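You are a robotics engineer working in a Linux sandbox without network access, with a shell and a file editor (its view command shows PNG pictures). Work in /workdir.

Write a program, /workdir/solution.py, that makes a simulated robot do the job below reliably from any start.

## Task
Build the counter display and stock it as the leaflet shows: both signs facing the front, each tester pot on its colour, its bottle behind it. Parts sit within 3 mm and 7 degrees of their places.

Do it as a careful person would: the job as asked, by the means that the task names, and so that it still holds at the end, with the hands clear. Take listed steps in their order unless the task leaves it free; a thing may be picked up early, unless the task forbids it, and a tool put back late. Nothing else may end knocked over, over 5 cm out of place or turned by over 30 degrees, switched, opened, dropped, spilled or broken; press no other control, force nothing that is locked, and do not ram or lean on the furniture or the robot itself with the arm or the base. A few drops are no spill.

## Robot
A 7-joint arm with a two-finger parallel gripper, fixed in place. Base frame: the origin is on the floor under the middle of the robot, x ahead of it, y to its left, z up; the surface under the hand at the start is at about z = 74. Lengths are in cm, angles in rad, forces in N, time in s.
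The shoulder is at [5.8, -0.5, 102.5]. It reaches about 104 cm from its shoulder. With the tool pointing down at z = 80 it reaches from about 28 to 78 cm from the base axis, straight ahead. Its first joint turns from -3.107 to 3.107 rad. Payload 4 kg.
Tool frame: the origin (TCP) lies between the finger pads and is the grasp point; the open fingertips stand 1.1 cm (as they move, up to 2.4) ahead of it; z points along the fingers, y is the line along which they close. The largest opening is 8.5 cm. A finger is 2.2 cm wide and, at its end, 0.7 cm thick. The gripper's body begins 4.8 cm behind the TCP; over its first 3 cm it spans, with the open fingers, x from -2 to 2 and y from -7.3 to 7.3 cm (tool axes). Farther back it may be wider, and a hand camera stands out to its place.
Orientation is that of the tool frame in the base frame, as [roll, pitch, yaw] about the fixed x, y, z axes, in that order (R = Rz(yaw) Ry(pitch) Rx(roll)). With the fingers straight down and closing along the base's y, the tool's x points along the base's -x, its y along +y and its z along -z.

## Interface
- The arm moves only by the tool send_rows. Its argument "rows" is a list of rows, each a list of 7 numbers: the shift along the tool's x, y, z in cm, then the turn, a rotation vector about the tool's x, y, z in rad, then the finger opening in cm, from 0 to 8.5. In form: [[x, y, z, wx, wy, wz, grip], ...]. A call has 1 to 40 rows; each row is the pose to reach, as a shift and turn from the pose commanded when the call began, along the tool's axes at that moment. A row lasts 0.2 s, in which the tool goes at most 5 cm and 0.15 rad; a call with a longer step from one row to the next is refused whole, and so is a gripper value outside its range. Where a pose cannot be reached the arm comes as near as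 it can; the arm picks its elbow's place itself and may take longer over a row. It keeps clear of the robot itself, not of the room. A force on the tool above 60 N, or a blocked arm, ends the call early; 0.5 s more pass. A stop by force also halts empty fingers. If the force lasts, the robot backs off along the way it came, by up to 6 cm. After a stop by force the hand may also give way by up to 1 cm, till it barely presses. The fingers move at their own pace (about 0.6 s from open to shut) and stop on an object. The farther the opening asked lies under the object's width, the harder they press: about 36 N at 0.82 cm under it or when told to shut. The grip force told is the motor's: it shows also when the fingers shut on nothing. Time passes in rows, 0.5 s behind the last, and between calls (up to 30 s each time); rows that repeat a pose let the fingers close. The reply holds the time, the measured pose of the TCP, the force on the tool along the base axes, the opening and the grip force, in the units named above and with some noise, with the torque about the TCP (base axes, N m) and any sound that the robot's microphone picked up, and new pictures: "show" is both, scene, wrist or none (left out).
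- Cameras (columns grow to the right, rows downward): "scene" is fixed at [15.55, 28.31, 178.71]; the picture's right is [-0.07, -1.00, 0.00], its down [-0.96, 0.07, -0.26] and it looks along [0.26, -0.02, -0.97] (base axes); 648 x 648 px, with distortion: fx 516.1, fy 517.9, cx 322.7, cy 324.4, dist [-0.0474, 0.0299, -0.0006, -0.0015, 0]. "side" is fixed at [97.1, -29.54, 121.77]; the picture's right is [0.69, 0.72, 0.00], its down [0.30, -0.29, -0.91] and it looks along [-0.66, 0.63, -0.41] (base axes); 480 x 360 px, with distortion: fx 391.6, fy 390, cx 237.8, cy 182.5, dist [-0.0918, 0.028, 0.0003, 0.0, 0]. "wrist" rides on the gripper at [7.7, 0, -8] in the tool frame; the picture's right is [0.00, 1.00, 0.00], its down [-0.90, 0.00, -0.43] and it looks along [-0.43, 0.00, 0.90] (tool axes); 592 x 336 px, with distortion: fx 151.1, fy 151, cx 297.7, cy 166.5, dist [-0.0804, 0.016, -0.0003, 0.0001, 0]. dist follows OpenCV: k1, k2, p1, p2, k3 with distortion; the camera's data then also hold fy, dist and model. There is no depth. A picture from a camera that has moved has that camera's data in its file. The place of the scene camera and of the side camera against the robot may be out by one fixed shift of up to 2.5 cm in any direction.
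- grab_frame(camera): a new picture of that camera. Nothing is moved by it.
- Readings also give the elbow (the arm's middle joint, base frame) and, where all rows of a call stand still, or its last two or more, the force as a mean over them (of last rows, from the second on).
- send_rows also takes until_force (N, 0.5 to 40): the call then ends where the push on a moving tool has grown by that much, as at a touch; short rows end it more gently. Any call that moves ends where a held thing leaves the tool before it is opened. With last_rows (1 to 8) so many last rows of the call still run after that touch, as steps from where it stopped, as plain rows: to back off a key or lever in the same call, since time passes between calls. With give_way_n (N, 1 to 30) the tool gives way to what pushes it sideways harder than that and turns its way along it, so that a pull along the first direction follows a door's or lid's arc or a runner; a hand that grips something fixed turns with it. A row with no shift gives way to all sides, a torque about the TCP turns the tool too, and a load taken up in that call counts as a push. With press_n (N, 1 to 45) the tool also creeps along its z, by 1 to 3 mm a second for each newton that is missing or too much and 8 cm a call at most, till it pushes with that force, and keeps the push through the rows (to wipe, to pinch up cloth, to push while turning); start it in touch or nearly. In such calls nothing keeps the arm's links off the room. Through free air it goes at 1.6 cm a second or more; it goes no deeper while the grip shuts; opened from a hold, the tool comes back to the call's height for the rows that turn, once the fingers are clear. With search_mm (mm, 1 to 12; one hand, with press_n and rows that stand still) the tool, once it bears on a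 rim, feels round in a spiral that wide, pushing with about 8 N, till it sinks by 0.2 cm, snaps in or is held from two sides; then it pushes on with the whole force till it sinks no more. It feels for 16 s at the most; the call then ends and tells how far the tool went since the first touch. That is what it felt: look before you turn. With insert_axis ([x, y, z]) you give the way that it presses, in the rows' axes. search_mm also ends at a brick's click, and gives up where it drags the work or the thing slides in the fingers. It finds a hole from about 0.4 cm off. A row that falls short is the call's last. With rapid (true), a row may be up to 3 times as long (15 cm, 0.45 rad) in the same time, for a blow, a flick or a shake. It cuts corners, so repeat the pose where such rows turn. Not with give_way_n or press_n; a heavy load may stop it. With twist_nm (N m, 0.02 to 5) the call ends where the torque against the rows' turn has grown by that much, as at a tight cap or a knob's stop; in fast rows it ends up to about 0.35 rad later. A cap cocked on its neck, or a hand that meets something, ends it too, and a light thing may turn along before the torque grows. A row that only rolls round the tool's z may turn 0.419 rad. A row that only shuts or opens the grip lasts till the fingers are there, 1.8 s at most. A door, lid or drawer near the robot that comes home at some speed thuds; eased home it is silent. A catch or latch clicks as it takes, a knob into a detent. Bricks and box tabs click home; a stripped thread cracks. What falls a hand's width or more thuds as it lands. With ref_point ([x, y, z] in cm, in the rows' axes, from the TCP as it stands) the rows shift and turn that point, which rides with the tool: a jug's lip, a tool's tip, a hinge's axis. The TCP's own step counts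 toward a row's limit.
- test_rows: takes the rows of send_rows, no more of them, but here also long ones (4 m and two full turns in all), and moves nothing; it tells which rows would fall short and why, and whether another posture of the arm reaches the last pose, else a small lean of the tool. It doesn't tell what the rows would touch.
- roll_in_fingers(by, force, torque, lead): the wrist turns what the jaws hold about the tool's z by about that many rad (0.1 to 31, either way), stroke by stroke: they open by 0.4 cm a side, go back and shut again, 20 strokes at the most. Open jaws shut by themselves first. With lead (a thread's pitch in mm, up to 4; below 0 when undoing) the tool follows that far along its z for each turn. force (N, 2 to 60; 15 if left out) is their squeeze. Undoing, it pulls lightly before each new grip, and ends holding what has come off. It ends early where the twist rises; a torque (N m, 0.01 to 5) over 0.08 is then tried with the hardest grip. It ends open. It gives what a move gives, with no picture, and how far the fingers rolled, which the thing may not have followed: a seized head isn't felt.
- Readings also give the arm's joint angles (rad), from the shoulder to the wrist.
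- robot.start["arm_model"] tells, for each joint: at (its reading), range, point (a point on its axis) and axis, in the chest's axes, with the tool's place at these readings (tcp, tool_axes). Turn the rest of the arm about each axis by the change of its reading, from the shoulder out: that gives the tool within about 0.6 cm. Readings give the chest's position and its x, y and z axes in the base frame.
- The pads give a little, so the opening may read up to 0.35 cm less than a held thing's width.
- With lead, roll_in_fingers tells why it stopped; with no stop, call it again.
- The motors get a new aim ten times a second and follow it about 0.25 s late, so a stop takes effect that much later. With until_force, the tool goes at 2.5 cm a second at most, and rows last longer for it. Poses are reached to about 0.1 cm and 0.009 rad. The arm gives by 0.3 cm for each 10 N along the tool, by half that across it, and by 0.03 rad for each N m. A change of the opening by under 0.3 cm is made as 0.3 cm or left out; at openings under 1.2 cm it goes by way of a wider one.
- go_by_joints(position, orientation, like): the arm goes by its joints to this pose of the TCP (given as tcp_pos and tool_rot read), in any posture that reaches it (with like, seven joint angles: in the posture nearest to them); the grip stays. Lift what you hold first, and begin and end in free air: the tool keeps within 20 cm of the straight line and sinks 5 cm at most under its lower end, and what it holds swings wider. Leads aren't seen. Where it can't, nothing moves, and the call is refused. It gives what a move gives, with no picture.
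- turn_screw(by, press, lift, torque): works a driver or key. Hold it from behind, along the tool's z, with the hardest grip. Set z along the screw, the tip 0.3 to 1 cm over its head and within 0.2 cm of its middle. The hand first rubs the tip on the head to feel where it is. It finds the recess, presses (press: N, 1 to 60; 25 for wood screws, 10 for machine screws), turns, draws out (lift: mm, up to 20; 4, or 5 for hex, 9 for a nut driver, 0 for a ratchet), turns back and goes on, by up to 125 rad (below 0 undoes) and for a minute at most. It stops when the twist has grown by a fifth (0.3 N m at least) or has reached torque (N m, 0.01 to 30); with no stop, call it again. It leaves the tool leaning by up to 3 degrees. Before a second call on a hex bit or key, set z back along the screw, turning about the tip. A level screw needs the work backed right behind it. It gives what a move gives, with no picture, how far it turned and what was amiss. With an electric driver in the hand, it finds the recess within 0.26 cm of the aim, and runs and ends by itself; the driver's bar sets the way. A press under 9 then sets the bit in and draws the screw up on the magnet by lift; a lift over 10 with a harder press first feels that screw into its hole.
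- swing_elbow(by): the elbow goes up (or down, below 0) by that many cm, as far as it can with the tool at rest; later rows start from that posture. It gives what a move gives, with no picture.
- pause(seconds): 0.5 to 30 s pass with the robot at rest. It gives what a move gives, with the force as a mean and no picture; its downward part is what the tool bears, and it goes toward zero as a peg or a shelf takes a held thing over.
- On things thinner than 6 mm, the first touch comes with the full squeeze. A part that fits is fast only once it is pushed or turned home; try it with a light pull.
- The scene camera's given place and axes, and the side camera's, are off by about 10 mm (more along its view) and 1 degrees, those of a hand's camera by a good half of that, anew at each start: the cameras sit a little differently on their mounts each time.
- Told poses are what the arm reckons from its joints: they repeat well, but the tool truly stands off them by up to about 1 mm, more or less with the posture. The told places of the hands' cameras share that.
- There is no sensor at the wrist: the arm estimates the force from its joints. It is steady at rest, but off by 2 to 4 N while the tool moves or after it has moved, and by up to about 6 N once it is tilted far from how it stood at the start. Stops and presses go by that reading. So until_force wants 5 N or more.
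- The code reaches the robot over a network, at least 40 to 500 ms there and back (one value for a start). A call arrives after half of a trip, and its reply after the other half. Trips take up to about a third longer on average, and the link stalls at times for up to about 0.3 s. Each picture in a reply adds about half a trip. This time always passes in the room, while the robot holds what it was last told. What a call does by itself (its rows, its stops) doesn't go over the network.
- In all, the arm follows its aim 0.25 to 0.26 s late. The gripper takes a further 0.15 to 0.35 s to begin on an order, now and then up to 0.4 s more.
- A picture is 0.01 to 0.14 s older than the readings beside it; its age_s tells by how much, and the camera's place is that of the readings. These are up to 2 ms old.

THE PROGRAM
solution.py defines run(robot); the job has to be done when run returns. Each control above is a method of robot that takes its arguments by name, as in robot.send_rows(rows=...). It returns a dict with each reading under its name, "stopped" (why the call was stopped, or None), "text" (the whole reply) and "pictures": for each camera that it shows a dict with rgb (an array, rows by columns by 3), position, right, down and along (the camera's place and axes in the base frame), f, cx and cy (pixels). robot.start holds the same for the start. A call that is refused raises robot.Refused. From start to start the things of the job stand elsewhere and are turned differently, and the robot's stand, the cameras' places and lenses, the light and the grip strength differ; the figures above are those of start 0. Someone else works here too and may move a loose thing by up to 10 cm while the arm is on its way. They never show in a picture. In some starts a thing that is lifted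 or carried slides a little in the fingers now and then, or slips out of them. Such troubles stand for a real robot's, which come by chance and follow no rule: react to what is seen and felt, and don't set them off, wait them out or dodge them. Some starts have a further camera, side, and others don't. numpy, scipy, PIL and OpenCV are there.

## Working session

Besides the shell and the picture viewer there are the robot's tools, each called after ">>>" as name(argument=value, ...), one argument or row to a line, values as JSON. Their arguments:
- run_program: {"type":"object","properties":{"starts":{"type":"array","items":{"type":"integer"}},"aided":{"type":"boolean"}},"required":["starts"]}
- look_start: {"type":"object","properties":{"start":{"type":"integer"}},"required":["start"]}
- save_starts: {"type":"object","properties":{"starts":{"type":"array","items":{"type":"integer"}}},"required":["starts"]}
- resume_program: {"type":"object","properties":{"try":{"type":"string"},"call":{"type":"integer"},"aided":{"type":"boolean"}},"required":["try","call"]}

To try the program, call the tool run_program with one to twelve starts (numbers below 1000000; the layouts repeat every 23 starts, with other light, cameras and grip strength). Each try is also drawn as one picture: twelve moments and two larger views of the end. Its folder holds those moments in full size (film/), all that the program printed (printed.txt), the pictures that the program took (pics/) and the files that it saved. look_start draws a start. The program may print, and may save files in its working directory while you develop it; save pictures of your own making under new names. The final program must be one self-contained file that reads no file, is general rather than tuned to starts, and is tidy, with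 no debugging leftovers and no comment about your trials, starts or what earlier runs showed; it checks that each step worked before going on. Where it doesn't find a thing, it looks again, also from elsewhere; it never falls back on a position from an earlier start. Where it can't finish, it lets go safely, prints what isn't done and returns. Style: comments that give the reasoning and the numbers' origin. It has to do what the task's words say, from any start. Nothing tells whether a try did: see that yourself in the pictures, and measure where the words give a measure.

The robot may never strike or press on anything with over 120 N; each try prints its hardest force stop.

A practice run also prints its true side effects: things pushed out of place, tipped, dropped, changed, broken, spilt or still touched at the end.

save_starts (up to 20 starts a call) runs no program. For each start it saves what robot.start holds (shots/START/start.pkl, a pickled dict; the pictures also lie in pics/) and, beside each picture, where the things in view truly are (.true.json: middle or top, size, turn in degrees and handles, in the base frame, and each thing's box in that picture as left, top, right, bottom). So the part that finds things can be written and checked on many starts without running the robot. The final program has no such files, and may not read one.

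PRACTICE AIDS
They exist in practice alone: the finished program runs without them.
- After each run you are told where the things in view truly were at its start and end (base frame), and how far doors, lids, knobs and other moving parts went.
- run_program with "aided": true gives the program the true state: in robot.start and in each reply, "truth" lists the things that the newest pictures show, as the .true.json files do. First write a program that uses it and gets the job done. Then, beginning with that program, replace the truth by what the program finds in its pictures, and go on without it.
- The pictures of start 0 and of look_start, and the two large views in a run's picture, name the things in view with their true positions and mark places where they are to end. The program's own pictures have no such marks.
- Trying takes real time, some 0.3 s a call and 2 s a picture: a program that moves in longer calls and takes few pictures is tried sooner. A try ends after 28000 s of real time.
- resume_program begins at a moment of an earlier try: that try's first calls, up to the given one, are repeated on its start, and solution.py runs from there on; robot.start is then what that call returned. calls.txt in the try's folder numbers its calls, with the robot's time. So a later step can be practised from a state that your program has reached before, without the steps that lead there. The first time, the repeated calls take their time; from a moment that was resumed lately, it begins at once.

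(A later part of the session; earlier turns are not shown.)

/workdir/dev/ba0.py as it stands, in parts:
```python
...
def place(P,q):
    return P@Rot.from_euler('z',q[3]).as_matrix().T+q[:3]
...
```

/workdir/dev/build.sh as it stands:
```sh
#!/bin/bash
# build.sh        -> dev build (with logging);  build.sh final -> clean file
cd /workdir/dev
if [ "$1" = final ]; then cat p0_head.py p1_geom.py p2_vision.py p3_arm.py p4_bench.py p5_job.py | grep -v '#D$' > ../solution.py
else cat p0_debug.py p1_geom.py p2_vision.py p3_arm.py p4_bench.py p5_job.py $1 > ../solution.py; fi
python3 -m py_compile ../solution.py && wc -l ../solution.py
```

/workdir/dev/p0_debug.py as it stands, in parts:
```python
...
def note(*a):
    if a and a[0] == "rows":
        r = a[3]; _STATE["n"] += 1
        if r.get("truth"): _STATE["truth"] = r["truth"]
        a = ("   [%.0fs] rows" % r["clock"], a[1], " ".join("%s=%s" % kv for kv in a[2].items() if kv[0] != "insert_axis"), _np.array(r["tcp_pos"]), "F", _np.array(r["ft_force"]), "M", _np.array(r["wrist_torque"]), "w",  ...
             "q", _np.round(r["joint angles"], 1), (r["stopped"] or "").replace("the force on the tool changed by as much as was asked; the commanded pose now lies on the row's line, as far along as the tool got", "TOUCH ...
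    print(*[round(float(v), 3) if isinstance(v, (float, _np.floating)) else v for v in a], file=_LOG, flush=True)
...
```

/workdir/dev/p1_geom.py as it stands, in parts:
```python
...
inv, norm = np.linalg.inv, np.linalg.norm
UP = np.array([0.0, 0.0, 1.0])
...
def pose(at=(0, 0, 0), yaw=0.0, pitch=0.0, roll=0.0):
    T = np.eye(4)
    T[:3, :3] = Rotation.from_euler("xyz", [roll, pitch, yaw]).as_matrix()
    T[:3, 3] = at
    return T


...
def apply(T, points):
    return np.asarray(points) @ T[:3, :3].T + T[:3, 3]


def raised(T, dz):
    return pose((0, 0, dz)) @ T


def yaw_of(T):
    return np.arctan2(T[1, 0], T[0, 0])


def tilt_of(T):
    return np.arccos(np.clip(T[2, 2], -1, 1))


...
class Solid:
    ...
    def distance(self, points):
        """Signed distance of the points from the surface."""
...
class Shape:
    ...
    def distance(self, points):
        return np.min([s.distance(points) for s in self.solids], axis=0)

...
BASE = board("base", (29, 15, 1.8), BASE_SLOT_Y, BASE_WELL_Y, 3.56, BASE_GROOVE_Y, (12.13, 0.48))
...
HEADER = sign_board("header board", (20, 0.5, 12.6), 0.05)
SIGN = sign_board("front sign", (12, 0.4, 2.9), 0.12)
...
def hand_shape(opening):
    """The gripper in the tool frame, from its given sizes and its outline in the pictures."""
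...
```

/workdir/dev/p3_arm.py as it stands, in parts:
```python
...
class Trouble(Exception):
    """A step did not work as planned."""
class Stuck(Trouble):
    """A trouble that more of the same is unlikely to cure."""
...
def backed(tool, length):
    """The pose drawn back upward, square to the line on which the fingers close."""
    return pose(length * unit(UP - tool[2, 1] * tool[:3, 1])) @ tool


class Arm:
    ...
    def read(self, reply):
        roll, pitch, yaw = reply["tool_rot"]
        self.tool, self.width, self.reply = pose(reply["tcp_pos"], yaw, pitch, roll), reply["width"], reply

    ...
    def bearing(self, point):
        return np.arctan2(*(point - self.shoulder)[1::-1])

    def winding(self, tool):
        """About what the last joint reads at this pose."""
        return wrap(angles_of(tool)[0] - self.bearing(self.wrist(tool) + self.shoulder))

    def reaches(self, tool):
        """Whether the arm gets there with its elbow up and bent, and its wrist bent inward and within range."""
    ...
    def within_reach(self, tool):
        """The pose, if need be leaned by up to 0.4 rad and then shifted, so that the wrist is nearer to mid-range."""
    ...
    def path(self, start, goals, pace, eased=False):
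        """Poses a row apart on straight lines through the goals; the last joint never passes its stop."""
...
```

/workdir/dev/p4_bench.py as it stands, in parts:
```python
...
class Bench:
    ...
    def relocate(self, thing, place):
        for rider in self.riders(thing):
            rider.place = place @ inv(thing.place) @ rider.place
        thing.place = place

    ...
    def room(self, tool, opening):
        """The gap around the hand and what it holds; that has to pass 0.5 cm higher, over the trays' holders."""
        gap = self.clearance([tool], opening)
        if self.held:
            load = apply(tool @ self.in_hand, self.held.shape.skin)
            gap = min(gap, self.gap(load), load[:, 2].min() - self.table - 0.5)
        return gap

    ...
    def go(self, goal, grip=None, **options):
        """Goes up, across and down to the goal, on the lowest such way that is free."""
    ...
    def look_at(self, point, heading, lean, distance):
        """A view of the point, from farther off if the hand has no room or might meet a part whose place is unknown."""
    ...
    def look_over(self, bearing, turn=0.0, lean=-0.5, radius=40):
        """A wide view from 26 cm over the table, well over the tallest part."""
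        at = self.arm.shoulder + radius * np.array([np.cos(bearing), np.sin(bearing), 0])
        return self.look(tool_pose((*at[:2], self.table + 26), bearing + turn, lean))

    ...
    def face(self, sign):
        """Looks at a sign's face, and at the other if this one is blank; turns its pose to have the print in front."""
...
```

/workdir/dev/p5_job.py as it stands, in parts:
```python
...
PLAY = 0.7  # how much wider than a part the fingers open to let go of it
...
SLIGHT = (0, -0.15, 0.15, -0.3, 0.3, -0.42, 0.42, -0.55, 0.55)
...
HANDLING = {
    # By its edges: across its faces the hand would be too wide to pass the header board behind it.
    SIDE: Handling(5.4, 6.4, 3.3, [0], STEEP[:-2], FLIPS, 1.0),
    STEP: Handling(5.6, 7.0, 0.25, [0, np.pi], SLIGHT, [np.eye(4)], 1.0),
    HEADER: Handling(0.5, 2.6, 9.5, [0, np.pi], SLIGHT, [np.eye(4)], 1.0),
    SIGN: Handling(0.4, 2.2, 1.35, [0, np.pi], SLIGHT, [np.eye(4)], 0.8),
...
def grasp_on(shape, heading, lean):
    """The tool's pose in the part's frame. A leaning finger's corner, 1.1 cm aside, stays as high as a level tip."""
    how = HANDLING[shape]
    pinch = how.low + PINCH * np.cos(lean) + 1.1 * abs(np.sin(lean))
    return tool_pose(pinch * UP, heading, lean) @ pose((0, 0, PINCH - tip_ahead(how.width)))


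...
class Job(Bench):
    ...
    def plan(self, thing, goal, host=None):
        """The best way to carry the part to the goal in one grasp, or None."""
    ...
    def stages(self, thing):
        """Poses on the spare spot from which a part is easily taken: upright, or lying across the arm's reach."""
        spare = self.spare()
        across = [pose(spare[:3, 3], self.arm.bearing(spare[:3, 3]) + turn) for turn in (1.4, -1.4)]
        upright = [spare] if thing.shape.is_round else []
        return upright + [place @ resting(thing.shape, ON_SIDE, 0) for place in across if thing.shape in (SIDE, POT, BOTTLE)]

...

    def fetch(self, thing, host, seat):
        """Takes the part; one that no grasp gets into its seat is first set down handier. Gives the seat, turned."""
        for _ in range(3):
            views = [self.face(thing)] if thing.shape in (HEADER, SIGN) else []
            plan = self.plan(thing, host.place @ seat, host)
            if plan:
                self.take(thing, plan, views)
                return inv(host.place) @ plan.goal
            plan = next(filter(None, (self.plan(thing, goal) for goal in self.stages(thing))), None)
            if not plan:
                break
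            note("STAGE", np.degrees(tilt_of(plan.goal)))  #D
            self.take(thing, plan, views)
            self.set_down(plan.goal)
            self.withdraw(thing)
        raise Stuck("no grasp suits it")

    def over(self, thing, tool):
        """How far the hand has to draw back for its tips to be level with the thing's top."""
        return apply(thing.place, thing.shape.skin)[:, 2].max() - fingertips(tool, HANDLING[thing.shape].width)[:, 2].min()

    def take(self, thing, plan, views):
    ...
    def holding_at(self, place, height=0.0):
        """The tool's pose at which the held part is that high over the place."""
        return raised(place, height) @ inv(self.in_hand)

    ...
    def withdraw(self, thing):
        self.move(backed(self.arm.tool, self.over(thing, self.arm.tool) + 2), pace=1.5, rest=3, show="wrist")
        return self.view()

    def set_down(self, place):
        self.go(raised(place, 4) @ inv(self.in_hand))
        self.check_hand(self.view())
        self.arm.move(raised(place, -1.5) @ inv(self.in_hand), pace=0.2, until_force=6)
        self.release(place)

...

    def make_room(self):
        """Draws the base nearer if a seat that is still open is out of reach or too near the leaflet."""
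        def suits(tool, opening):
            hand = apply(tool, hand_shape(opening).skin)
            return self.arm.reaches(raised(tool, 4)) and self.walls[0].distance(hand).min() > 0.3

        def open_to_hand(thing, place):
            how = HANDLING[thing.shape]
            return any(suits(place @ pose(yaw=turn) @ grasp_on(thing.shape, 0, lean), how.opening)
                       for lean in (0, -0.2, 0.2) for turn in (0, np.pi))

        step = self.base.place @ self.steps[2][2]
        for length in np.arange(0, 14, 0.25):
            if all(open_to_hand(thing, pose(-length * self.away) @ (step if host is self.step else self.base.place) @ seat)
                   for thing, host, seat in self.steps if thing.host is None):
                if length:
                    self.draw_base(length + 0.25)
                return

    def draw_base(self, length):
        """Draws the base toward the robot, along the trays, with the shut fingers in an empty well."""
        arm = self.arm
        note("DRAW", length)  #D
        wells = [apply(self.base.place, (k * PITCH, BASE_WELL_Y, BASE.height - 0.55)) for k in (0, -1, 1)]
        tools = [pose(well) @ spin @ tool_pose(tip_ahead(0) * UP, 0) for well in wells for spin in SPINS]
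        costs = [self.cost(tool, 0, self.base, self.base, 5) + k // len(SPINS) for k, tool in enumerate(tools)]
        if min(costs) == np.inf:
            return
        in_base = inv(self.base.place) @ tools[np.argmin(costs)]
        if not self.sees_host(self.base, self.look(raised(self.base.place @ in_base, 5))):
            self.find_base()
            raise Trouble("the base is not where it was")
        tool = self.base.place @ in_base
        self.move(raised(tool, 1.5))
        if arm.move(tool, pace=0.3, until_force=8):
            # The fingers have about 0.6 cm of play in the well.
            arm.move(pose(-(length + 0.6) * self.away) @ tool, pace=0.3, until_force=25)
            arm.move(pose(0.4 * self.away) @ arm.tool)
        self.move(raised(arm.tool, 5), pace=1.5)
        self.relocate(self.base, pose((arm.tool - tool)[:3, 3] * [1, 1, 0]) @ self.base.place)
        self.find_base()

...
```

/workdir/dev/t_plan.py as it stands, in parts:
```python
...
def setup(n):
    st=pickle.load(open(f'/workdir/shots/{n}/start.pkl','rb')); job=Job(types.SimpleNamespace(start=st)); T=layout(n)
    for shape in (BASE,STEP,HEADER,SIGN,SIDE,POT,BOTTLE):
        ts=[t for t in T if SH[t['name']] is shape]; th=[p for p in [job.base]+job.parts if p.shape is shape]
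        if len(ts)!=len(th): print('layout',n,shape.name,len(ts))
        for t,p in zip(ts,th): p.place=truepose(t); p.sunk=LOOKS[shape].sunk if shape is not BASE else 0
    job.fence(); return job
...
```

```bash
cd /workdir/dev; cat > t_plan3.py <<'EOF'
from t_plan import *
def sim3(job,rng,move_base):
    arm=job.arm; out=[]; rooms=[]; arm.reply=dict(arm.reply); rows=[0]
    def move(*goals,grip=None,**k):
        P=arm.path(arm.tool,goals,1.5); op=max(arm.width,grip or 0); rows[0]+=len(arm.path(arm.tool,goals,4,True))
        rooms.append((round(min(job.room(p,op) for p in P),1),job.held.shape.name[:3] if job.held else '-'))
        arm.tool=P[-1]; arm.reply['joint angles']=[0]*6+[arm.winding(arm.tool)]
        if grip is not None: arm.width=grip
    job.move=move; job.view=lambda:None
    job.draw_base=lambda L:(job.relocate(job.base,pose(-L*job.away)@job.base.place),out.append('DRAW%.1f'%L))
    job.header.place=job.header.place@pose(roll=rng.choice([-.06,0,.06])); job.sign.place=job.sign.place@pose(roll=rng.choice([-.17,0,.17]))
    for s in job.sides: s.place=s.place@pose(pitch=rng.choice([-.05,0,.05]))
    if move_base:
        for _ in range(200):
            a=rng.uniform(0,7); sh=np.array([np.cos(a),np.sin(a),0])*rng.uniform(3,10); new=pose(sh)@job.base.place@pose(yaw=rng.uniform(-.2,.2))
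            P=apply(new,BASE.skin)
            if min(t.distance(P).min() for t in job.parts)>2.5 and job.walls[0].distance(P).min()>-1: job.base.place=new; out.append('moved %.0f'%(sh@job.away)); break
    job.look_over(arm.bearing(job.base.middle))
    for thing,host,seat in job.steps:
        how=HANDLING[thing.shape]; name=thing.shape.name[:3]
        try:
            job.make_room()
            if thing.shape in(HEADER,SIGN):
                s=thing; job.look_at(s.middle+.2*s.shape.height*UP,yaw_of(s.place)-np.pi/2,.55,16)
            p=job.plan(thing,host.place@seat,host)
            if not p: raise Trouble('NONE')
            if p.cost>3.5: out.append('%s%.1f'%(name,p.cost))
            thing.place=p.start; g=p.start@p.grasp; over=job.over(thing,g)
            job.go(backed(g,max(over+3,job.table+10.5-g[2,3])),how.opening)
            arm.tool=backed(g,2.5); arm.width=how.width; job.held=thing; job.in_hand=inv(p.grasp); thing.home=p.start
            job.go(job.holding_at(p.goal,how.depth+3.5))
            thing.place=p.goal; job.held=None; arm.tool=p.goal@p.grasp; arm.width=how.width+PLAY
            arm.tool=arm.within_reach(backed(arm.tool,job.over(thing,arm.tool)+2))
        except Trouble as e:
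            out.append(name+':'+str(e)); thing.place=host.place@seat; job.held=None; arm.tool=raised(arm.tool,15)
        thing.host=host
    front,middle=yaw_of(job.base.place)-np.pi/2,apply(job.base.place,(0,0,6))
    try:
        for turn in(-.6,.6): job.look_at(middle,front+turn,.35,22)
        job.look_over(arm.bearing(job.base.middle))
    except Trouble as e: out.append('inspect:'+str(e))
    return ' '.join(out)+' rooms '+' '.join('%s%.1f'%(n,r) for r,n in sorted(rooms)[:3])+' rows %d'%rows[0]
if __name__=='__main__':
    for n in map(int,sys.argv[3:]):
        t0=time.time(); print(n,sim3(setup(n),np.random.default_rng(n+100*int(sys.argv[1])),int(sys.argv[2])),'%.0fs'%(time.time()-t0),flush=True)
EOF
export OMP_NUM_THREADS=1 OPENBLAS_NUM_THREADS=1; (timeout 570 python3 t_plan3.py 0 0 $(seq 0 11) > /tmp/o1 2>&1) & timeout 570 python3 t_plan3.py 0 0 $(seq 12 22) > /tmp/o2 2>&1; wait; cat /tmp/o1 /tmp/o2
```

```text
0  rooms bot1.1 -1.2 -1.2 rows 1158 67s
1  rooms bot1.1 -1.2 bot1.2 rows 1159 71s
2  rooms bot0.7 -0.8 bot1.1 rows 931 54s
3 DRAW3.2 rooms bot0.7 bot0.7 -0.8 rows 815 47s
4  rooms bot1.1 bot1.1 -1.2 rows 758 51s
5  rooms bot1.1 -1.2 -1.2 rows 844 50s
6  rooms -0.6 bot0.8 bot1.1 rows 1091 73s
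7  rooms bot0.9 bot1.1 -1.2 rows 805 54s
8  rooms pot-0.3 -0.6 bot0.8 rows 1109 73s
12  rooms bot0.7 bot1.1 bot1.1 rows 854 49s
13  rooms bot1.1 bot1.2 bot1.2 rows 1013 65s
14  rooms bot1.1 -1.2 -1.2 rows 923 48s
15 fro3.5 rooms bot1.1 bot1.2 bot1.2 rows 976 62s
16  rooms bot1.1 -1.2 -1.2 rows 658 35s
17  rooms bot1.1 -1.2 -1.2 rows 1017 63s
18  rooms bot1.1 -1.2 -1.2 rows 638 36s
19  rooms bot1.1 -1.2 -1.2 rows 648 38s
20  rooms bot1.1 bot1.1 -1.2 rows 590 39s
21  rooms bot0.7 bot0.7 -0.8 rows 822 59s
22  rooms bot1.1 -1.2 -1.2 rows 604 41s
```

```bash
cd /workdir/dev; export OMP_NUM_THREADS=1 OPENBLAS_NUM_THREADS=1; (python3 t_plan3.py 1 1 $(seq 0 11) > /tmp/o1 2>&1) & python3 t_plan3.py 1 1 $(seq 12 22) > /tmp/o2 2>&1; wait; cat /tmp/o1 /tmp/o2
```

```text
Still running in the background as job /tmp/bash_jobs.1000/2aceb1a40f51 (pid 4753).
```

```bash
cat /tmp/o1 /tmp/o2 | sed 's/ rows.*//'; cd /workdir/dev; ./build.sh
```

```text
0 moved 1 fro3.5 rooms bot1.1 -1.2 bot1.2
1 moved 4 hea:NONE rooms -0.6 bot0.8 -1.2
2 moved 1 rooms bot1.1 bot1.1 -1.2
3 moved 5 DRAW8.0 rooms -0.6 bot0.7 bot0.7
4 moved 3 rooms bot1.1 -1.2 -1.2
5 moved 7 DRAW2.5 rooms -0.9 -0.9 -0.9
6 moved 6 DRAW1.5 fro3.6 rooms -0.5 bot0.7 bot1.1
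7 moved -7 rooms bot1.1 -1.2 -1.2
8 moved 6 DRAW1.8 rooms pot-0.3 -0.6 bot0.8
9 moved 3 rooms bot1.1 -1.2 -1.2
10 moved -3 rooms bot1.1 bot1.1 -1.2
11 moved -7 rooms bot1.1 bot1.2 bot1.2
12 moved 0 rooms bot0.7 -1.1 bot1.1
13 moved -5 rooms bot1.1 -1.2 bot1.2
14 moved -5 rooms bot1.1 -1.2 -1.2
15 moved -9 fro3.5 rooms bot1.1 -1.2 bot1.2
16 moved -5 rooms bot1.1 -1.2 -1.2
17 moved -5 rooms bot1.1 -1.2 -1.2
18 moved 2 rooms bot1.1 -1.2 -1.2
19 moved 1 rooms bot1.1 -1.2 -1.2
20 moved -7 rooms bot1.1 bot1.1 -1.2
21 moved 2 rooms -0.6 bot0.7 bot0.7
22 moved -1 rooms bot1.1 -1.2 -1.2
1547 ../solution.py
```

```bash
cd /workdir/dev; python3 - <<'EOF'
s=open('p5_job.py').read()
old=s[s.index('    def fetch(self'):s.index('    def over(self')]
s=s.replace(old,'''    def fetch(self, thing, host, seat):
        """Takes the part. If no grasp gets it into its seat, it or the base is first put handier. Gives the seat, turned."""
        for _ in range(3):
            views = [self.face(thing)] if thing.shape in (HEADER, SIGN) else []
            plan = self.plan(thing, host.place @ seat, host)
            if plan:
                self.take(thing, plan, views)
                return inv(host.place) @ plan.goal
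            plan = next(filter(None, (self.plan(thing, goal) for goal in self.stages(thing))), None)
            if plan:
                note("STAGE", np.degrees(tilt_of(plan.goal)))  #D
                self.take(thing, plan, views)
                self.set_down(plan.goal)
                self.withdraw(thing)
            elif not self.draw_till(lambda: self.plan(thing, host.place @ seat, host), (2, 4, 7, 10)):
                break
        raise Stuck("no grasp suits it")

''')
old=s[s.index('    def make_room'):s.index('    def draw_base')]
s=s.replace(old,'''    def make_room(self):
        """Draws the base nearer if a seat that is still open is out of reach or too near the leaflet."""
        def suits(thing, host, seat):
            place = (self.base.place @ self.steps[2][2] if host is self.step else self.base.place) @ seat
            hand = hand_shape(HANDLING[thing.shape].opening).skin
            tools = (place @ grasp_on(thing.shape, heading, lean) for lean in SLIGHT[:3] for heading in (0, np.pi))
            return any(self.arm.reaches(raised(tool, 4)) and self.walls[0].distance(apply(tool, hand)).min() > 0.3 for tool in tools)

        self.draw_till(lambda: all(suits(*step) for step in self.steps if step[0].host is None), np.arange(0, 14, 0.5))

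    def draw_till(self, suits, lengths):
        """Draws the base by the first of these lengths at which it suits. Tells whether there is one."""
        place = self.base.place
        for length in lengths:
            self.relocate(self.base, pose(-length * self.away) @ place)
            enough = suits()
            self.relocate(self.base, place)
            if enough:
                if length:
                    self.draw_base(length + 0.25)
                return True
        return False

''')
open('p5_job.py','w').write(s)
s=open('t_plan3.py').read()
s=s.replace("            if not p: raise","            if not p and job.draw_till(lambda:job.plan(thing,host.place@seat,host),(2,4,7,10)): p=job.plan(thing,host.place@seat,host)\n            if not p: raise")
open('t_plan3.py','w').write(s)
EOF
export OMP_NUM_THREADS=1 OPENBLAS_NUM_THREADS=1; python3 t_plan3.py 1 1 1 & python3 t_plan3.py 0 0 3; wait; ./build.sh
```

```text
3 DRAW3.8 rooms bot0.7 bot0.7 -0.8 rows 825 58s
1 moved 4 DRAW4.2 rooms bot1.1 -1.2 -1.2 rows 1179 87s
1552 ../solution.py
```

>>> run_program(
  starts=[1,5,11,12,13,15],
  aided=true,
)

```text
start 1: the program ran to its end; ended at 793 s after 218 calls; force stops 0; side effects: none; picture: runs/013_start1/film.png
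truly, at the start (base frame, cm): display base middle [48.4, 37.6, 74.9], turned -146.0 degrees; display side middle [19.8, 64.3, 77.8], turned -45.0 degrees; display side middle [14.5, 59.0, 77.8], turned -45.0 degrees; display step middle [28.7, 61.2, 75.1], turned 45.0 degrees; header board middle [18.9, 70.9, 80.9], turned 45.0 degrees; front sign middle [27.9, 72.5, 76.0], turned 45.0 degrees; tester pot middle [57.8, 23.2, 76.0], turned -47.0 degrees; tester bottle middle [72.4, 25.8, 78.0], turned -47.0 degrees; tester pot middle [71.5, 35.8, 76.0], turned -47.0 degrees; tester bottle middle [58.7, 13.2, 78.0], turned -47.0 degrees; tester pot middle [53.3, 19.0, 76.0], turned -47.0 degrees; tester bottle middle [76.9, 30.0, 78.0], turned -47.0 degrees; tester pot middle [62.4, 27.4, 76.0], turned -47.0 degrees; tester bottle middle [63.3, 17.4, 78.0], turned -47.0 degrees; tester pot middle [67.0, 31.6, 76.0], turned -47.0 degrees; tester bottle middle [67.8, 21.6, 78.0], turned -47.0 degrees
truly, at the end (base frame, cm): display base middle [48.4, 37.7, 74.9], turned -146.0 degrees; display side middle [61.4, 41.2, 78.0], turned -146.0 degrees; display side middle [40.2, 27.0, 78.0], turned -146.0 degrees; display step middle [50.8, 34.1, 81.0], turned -146.0 degrees; header board middle [51.8, 32.6, 87.0], turned -146.0 degrees; front sign middle [44.8, 42.9, 76.4], turned -146.0 degrees; tester pot middle [54.9, 45.2, 76.6], turned 75.0 degrees; tester bottle middle [58.4, 40.3, 84.5], turned -179.0 degrees; tester pot middle [50.9, 42.5, 76.6], turned -135.0 degrees; tester bottle middle [54.4, 37.6, 84.5], turned 17.0 degrees; tester pot middle [46.9, 39.7, 76.6], turned -156.0 degrees; tester bottle middle [50.3, 34.9, 84.5], turned -89.0 degrees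; tester pot middle [42.9, 37.2, 76.6], turned -133.0 degrees; tester bottle middle [46.4, 32.2, 84.5], turned 33.0 degrees; tester pot middle [39.0, 34.4, 76.6], turned -134.0 degrees; tester bottle middle [42.3, 29.6, 84.5], turned 46.0 degrees

start 5: the program ran to its end; ended at 714 s after 195 calls; force stops 0; side effects: none; picture: runs/013_start5/film.png
truly, at the start (base frame, cm): display base middle [50.1, 37.4, 74.9], turned 136.0 degrees; display side middle [23.3, 53.7, 77.8], turned -45.0 degrees; display side middle [18.0, 48.4, 77.8], turned -45.0 degrees; display step middle [32.2, 50.6, 75.1], turned 45.0 degrees; header board middle [22.4, 60.3, 80.9], turned 45.0 degrees; front sign middle [31.5, 61.9, 76.0], turned 45.0 degrees; tester pot middle [62.7, 11.2, 76.0], turned -46.0 degrees; tester bottle middle [77.2, 14.0, 78.0], turned -46.0 degrees; tester pot middle [76.7, 22.3, 76.0], turned -145.0 degrees; tester bottle middle [63.8, 1.1, 78.0], turned -46.0 degrees; tester pot middle [58.3, 6.9, 76.0], turned -46.0 degrees; tester bottle middle [81.7, 18.3, 78.0], turned -46.0 degrees; tester pot middle [67.2, 15.5, 76.0], turned -46.0 degrees; tester bottle middle [68.3, 5.4, 78.0], turned -46.0 degrees; tester pot middle [71.7, 19.8, 76.0], turned -46.0 degrees; tester bottle middle [72.7, 9.7, 78.0], turned -46.0 degrees
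truly, at the end (base frame, cm): display base middle [50.1, 37.4, 74.9], turned 136.0 degrees; display side middle [56.4, 25.4, 78.0], turned 136.0 degrees; display side middle [37.9, 43.2, 78.0], turned 136.0 degrees; display step middle [47.2, 34.3, 81.0], turned 136.0 degrees; header board middle [45.9, 32.9, 87.0], turned 136.0 degrees; front sign middle [31.5, 61.9, 76.0], turned 45.0 degrees; tester pot middle [58.9, 32.6, 76.6], turned 136.0 degrees; tester bottle middle [54.7, 28.3, 84.5], turned 108.0 degrees; tester pot middle [55.3, 36.0, 76.6], turned 58.0 degrees; tester bottle middle [51.3, 31.6, 84.5], turned -75.0 degrees; tester pot middle [52.0, 39.3, 76.6], turned -30.0 degrees; tester bottle middle [47.9, 34.9, 84.5], turned 136.0 degrees; tester pot middle [48.5, 42.6, 76.6], turned 167.0 degrees; tester bottle middle [44.4, 38.2, 84.5], turned -12.0 degrees; tester pot middle [45.0, 46.0, 76.6], turned 105.0 degrees; tester bottle middle [40.9, 41.6, 84.5], turned 121.0 degrees
Not done: a front sign is not in its place; no grasp suits it.

start 11: the program ran to its end; ended at 775 s after 202 calls; force stops 0; side effects: none; picture: runs/013_start11/film.png
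truly, at the start (base frame, cm): display base middle [37.7, 41.2, 74.9], turned -129.0 degrees; display side middle [16.3, 60.8, 77.8], turned -45.0 degrees; display side middle [11.0, 55.5, 77.8], turned -45.0 degrees; display step middle [25.1, 57.6, 75.1], turned 45.0 degrees; header board middle [15.4, 67.4, 80.9], turned 45.0 degrees; front sign middle [24.4, 68.9, 76.0], turned 45.0 degrees; tester pot middle [54.5, 18.7, 76.0], turned -49.0 degrees; tester bottle middle [69.1, 20.7, 78.0], turned -49.0 degrees; tester pot middle [68.6, 30.8, 76.0], turned -49.0 degrees; tester bottle middle [55.0, 8.6, 78.0], turned -49.0 degrees; tester pot middle [49.8, 14.7, 76.0], turned -49.0 degrees; tester bottle middle [73.8, 24.8, 78.0], turned -49.0 degrees; tester pot middle [59.2, 22.8, 76.0], turned -49.0 degrees; tester bottle middle [59.7, 12.6, 78.0], turned -49.0 degrees; tester pot middle [64.7, 25.2, 76.0], turned -37.0 degrees; tester bottle middle [64.4, 16.7, 78.0], turned -49.0 degrees
truly, at the end (base frame, cm): display base middle [37.7, 41.2, 74.9], turned -129.0 degrees; display side middle [49.1, 48.4, 78.0], turned -129.0 degrees; display side middle [32.9, 28.6, 78.0], turned -129.0 degrees; display step middle [41.1, 38.5, 81.0], turned -129.0 degrees; header board middle [42.5, 37.4, 87.0], turned -129.0 degrees; front sign middle [32.8, 45.2, 76.4], turned -129.0 degrees; tester pot middle [41.8, 50.3, 76.6], turned 47.0 degrees; tester bottle middle [46.5, 46.4, 84.5], turned 18.0 degrees; tester pot middle [38.8, 46.5, 76.6], turned -119.0 degrees; tester bottle middle [43.4, 42.8, 84.5], turned -149.0 degrees; tester pot middle [35.7, 42.9, 76.6], turned 140.0 degrees; tester bottle middle [40.4, 39.1, 84.5], turned -163.0 degrees;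 tester pot middle [32.6, 39.1, 76.6], turned 124.0 degrees; tester bottle middle [37.3, 35.4, 84.5], turned -146.0 degrees; tester pot middle [29.6, 35.5, 76.6], turned -179.0 degrees; tester bottle middle [34.3, 31.7, 84.5], turned -25.0 degrees

start 12: the program ran to its end; ended at 723 s after 197 calls; force stops 0; side effects: none; picture: runs/013_start12/film.png
truly, at the start (base frame, cm): display base middle [51.7, 32.7, 74.9], turned -44.0 degrees; display side middle [21.8, 52.0, 77.8], turned -41.0 degrees; display side middle [16.8, 46.4, 77.8], turned -41.0 degrees; display step middle [30.8, 49.4, 75.1], turned 49.0 degrees; header board middle [20.5, 58.5, 80.9], turned 49.0 degrees; front sign middle [29.4, 60.6, 76.0], turned 49.0 degrees; tester pot middle [61.9, 11.7, 76.0], turned -49.0 degrees; tester bottle middle [76.5, 13.8, 78.0], turned -49.0 degrees; tester pot middle [76.9, 24.1, 76.0], turned -133.0 degrees; tester bottle middle [62.4, 1.6, 78.0], turned -49.0 degrees; tester pot middle [57.2, 7.7, 76.0], turned -49.0 degrees; tester bottle middle [81.2, 17.9, 78.0], turned -49.0 degrees; tester pot middle [66.6, 15.8, 76.0], turned -49.0 degrees; tester bottle middle [67.1, 5.7, 78.0], turned -49.0 degrees; tester pot middle [71.3, 19.9, 76.0], turned -49.0 degrees; tester bottle middle [71.8, 9.8, 78.0], turned -49.0 degrees
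truly, at the end (base frame, cm): display base middle [51.7, 32.8, 74.9], turned -44.0 degrees; display side middle [45.4, 44.8, 78.0], turned -44.0 degrees; display side middle [63.9, 27.0, 78.0], turned -44.0 degrees; display step middle [54.6, 35.9, 81.0], turned -44.0 degrees; header board middle [55.9, 37.3, 87.0], turned -44.0 degrees; front sign middle [47.3, 28.2, 76.4], turned -44.0 degrees; tester pot middle [42.9, 37.6, 76.6], turned 104.0 degrees; tester bottle middle [47.1, 42.0, 84.5], turned -76.0 degrees; tester pot middle [46.5, 34.3, 76.6], turned -114.0 degrees; tester bottle middle [50.6, 38.7, 84.5], turned -66.0 degrees; tester pot middle [49.9, 30.9, 76.6], turned -55.0 degrees; tester bottle middle [54.0, 35.3, 84.5], turned 27.0 degrees; tester pot middle [53.3, 27.5, 76.6], turned 167.0 degrees; tester bottle middle [57.4, 32.0, 84.5], turned 151.0 degrees; tester pot middle [56.8, 24.3, 76.6], turned -74.0 degrees; tester bottle middle [60.9, 28.6, 84.5], turned -133.0 degrees

start 13: the program ran to its end; ended at 753 s after 204 calls; force stops 0; side effects: none; picture: runs/013_start13/film.png
truly, at the start (base frame, cm): display base middle [38.9, 43.3, 74.9], turned -147.0 degrees; display side middle [12.7, 64.3, 77.8], turned -45.0 degrees; display side middle [7.4, 59.0, 77.8], turned -45.0 degrees; display step middle [21.6, 61.2, 75.1], turned 45.0 degrees; header board middle [11.8, 70.9, 80.9], turned 45.0 degrees; front sign middle [20.9, 72.5, 76.0], turned 45.0 degrees; tester pot middle [52.0, 21.2, 76.0], turned -43.0 degrees; tester bottle middle [66.3, 24.8, 78.0], turned -43.0 degrees; tester pot middle [64.7, 34.8, 76.0], turned -43.0 degrees; tester bottle middle [53.6, 11.2, 78.0], turned -43.0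 degrees; tester pot middle [47.7, 16.7, 76.0], turned -43.0 degrees; tester bottle middle [71.1, 31.0, 78.0], turned 2.0 degrees; tester pot middle [56.2, 25.8, 76.0], turned -43.0 degrees; tester bottle middle [57.8, 15.8, 78.0], turned -43.0 degrees; tester pot middle [60.3, 31.2, 76.0], turned 132.0 degrees; tester bottle middle [62.0, 20.3, 78.0], turned -43.0 degrees
truly, at the end (base frame, cm): display base middle [38.8, 43.3, 74.9], turned -146.0 degrees; display side middle [51.9, 46.8, 78.0], turned -147.0 degrees; display side middle [30.5, 32.7, 78.0], turned -146.0 degrees; display step middle [41.2, 39.8, 81.0], turned -147.0 degrees; header board middle [42.4, 38.0, 87.0], turned -147.0 degrees; front sign middle [35.4, 48.6, 76.4], turned -147.0 degrees; tester pot middle [45.4, 50.7, 76.6], turned 36.0 degrees; tester bottle middle [48.7, 45.8, 84.5], turned 35.0 degrees; tester pot middle [41.4, 48.2, 76.6], turned -131.0 degrees; tester bottle middle [44.8, 43.2, 84.5], turned -175.0 degrees; tester pot middle [37.3, 45.5, 76.6], turned 159.0 degrees; tester bottle middle [40.8, 40.6, 84.5], turned -24.0 degrees; tester pot middle [33.3, 42.8, 76.6], turned 82.0 degrees; tester bottle middle [36.7, 37.9, 84.5], turned 55.0 degrees; tester pot middle [29.4, 40.2, 76.6], turned -24.0 degrees; tester bottle middle [32.7, 35.3, 84.5], turned 68.0 degrees

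start 15: the program ran to its end; ended at 823 s after 212 calls; force stops 0; side effects: none; picture: runs/013_start15/film.png
truly, at the start (base frame, cm): display base middle [41.7, 28.1, 74.9], turned -126.0 degrees; display side middle [15.6, 52.6, 77.8], turned -43.0 degrees; display side middle [10.5, 47.1, 77.8], turned -43.0 degrees; display step middle [24.6, 49.8, 75.1], turned 47.0 degrees; header board middle [14.5, 59.1, 80.9], turned 47.0 degrees; front sign middle [23.4, 61.0, 76.0], turned 47.0 degrees; tester pot middle [54.9, 13.0, 76.0], turned -44.0 degrees; tester bottle middle [69.3, 16.3, 78.0], turned -44.0 degrees; tester pot middle [67.8, 26.3, 76.0], turned -44.0 degrees; tester bottle middle [56.3, 3.0, 78.0], turned -44.0 degrees; tester pot middle [50.6, 8.5, 76.0], turned -44.0 degrees; tester bottle middle [73.6, 20.8, 78.0], turned -44.0 degrees; tester pot middle [57.8, 18.6, 76.0], turned -32.0 degrees; tester bottle middle [60.6, 7.4, 78.0], turned -44.0 degrees; tester pot middle [63.5, 21.9, 76.0], turned -44.0 degrees; tester bottle middle [64.9, 11.9, 78.0], turned -44.0 degrees
truly, at the end (base frame, cm): display base middle [41.8, 28.1, 74.9], turned -126.0 degrees; display side middle [52.7, 35.9, 78.0], turned -126.0 degrees; display side middle [37.8, 15.2, 78.0], turned -126.0 degrees; display step middle [45.3, 25.5, 81.0], turned -126.0 degrees; header board middle [46.4, 24.7, 87.0], turned -126.0 degrees; front sign middle [36.7, 31.8, 76.4], turned -126.0 degrees; tester pot middle [45.3, 37.4, 76.6], turned -137.0 degrees; tester bottle middle [50.2, 33.8, 84.5], turned 54.0 degrees; tester pot middle [42.5, 33.5, 76.6], turned -113.0 degrees; tester bottle middle [47.3, 29.9, 84.5], turned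 21.0 degrees; tester pot middle [39.7, 29.6, 76.6], turned 118.0 degrees; tester bottle middle [44.5, 26.0, 84.5], turned -49.0 degrees; tester pot middle [36.8, 25.7, 76.6], turned 21.0 degrees; tester bottle middle [41.7, 22.2, 84.5], turned 22.0 degrees; tester pot middle [34.1, 21.8, 76.6], turned 162.0 degrees; tester bottle middle [38.9, 18.1, 84.5], turned -5.0 degrees
```

```bash
cd /workdir; ls; ls dev; wc -l dev/p*.py solution.py; ls -d runs/* 2>/dev/null | tail -20; cat dev/lg.sh dev/seg.sh dev/build.sh
```

```text
__pycache__
dev
pics
runs
shots
solution.py
start0
ba0.pkl
ba0.py
ba1.py
build.sh
cal.pkl
explore0.pkl
lg.sh
lib0.py
old_p1.txt
old_p2.txt
old_p4.txt
p0_debug.py
p1_geom.py
p2_vision.py
p3_arm.py
p4_bench.py
p5_job.py
seg.sh
t_bench.py
t_cal.py
t_common.py
t_det.py
t_ex0.py
t_geo.py
t_go.py
t_h2.py
t_hand.py
t_moved.py
t_ov.py
t_plan.py
t_plan2.py
t_plan3.py
t_run.py
t_side.py
t_slide.py
t_spot.py
t_surv.py
t_x.py
v0.py
x_limit.py
    29 dev/p0_debug.py
   270 dev/p1_geom.py
   237 dev/p2_vision.py
   145 dev/p3_arm.py
   365 dev/p4_bench.py
   506 dev/p5_job.py
  1552 solution.py
  3104 total
runs/009_start7
runs/009_start8
runs/010_start3
runs/010_start8
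runs/011_start0
runs/011_start3
runs/011_start4
runs/011_start8
runs/012_start1
runs/012_start10
runs/012_start2
runs/012_start5
runs/012_start6
runs/012_start9
runs/013_start1
runs/013_start11
runs/013_start12
runs/013_start13
runs/013_start15
runs/013_start5
#!/bin/bash
# lg.sh run_dir pattern [width]
sed 's/  */ /g; s/\[ /[/g' /workdir/runs/$1/log.txt | grep -E "$2" | cut -c1-${3:-170}
#!/bin/bash
# seg.sh run n(th part) [width] [maxlines]
sed 's/  */ /g; s/\[ /[/g; s/ q \[[^]]*\]//; s/truth-off/T/' /workdir/runs/$1/log.txt | awk -v n=$2 '/=====/{k++} k==n' | grep -v "^ view" | cut -c1-${3:-170} | head -${4:-60}
#!/bin/bash
# build.sh        -> dev build (with logging);  build.sh final -> clean file
cd /workdir/dev
if [ "$1" = final ]; then cat p0_head.py p1_geom.py p2_vision.py p3_arm.py p4_bench.py p5_job.py | grep -v '#D$' > ../solution.py
else cat p0_debug.py p1_geom.py p2_vision.py p3_arm.py p4_bench.py p5_job.py $1 > ../solution.py; fi
python3 -m py_compile ../solution.py && wc -l ../solution.py
```

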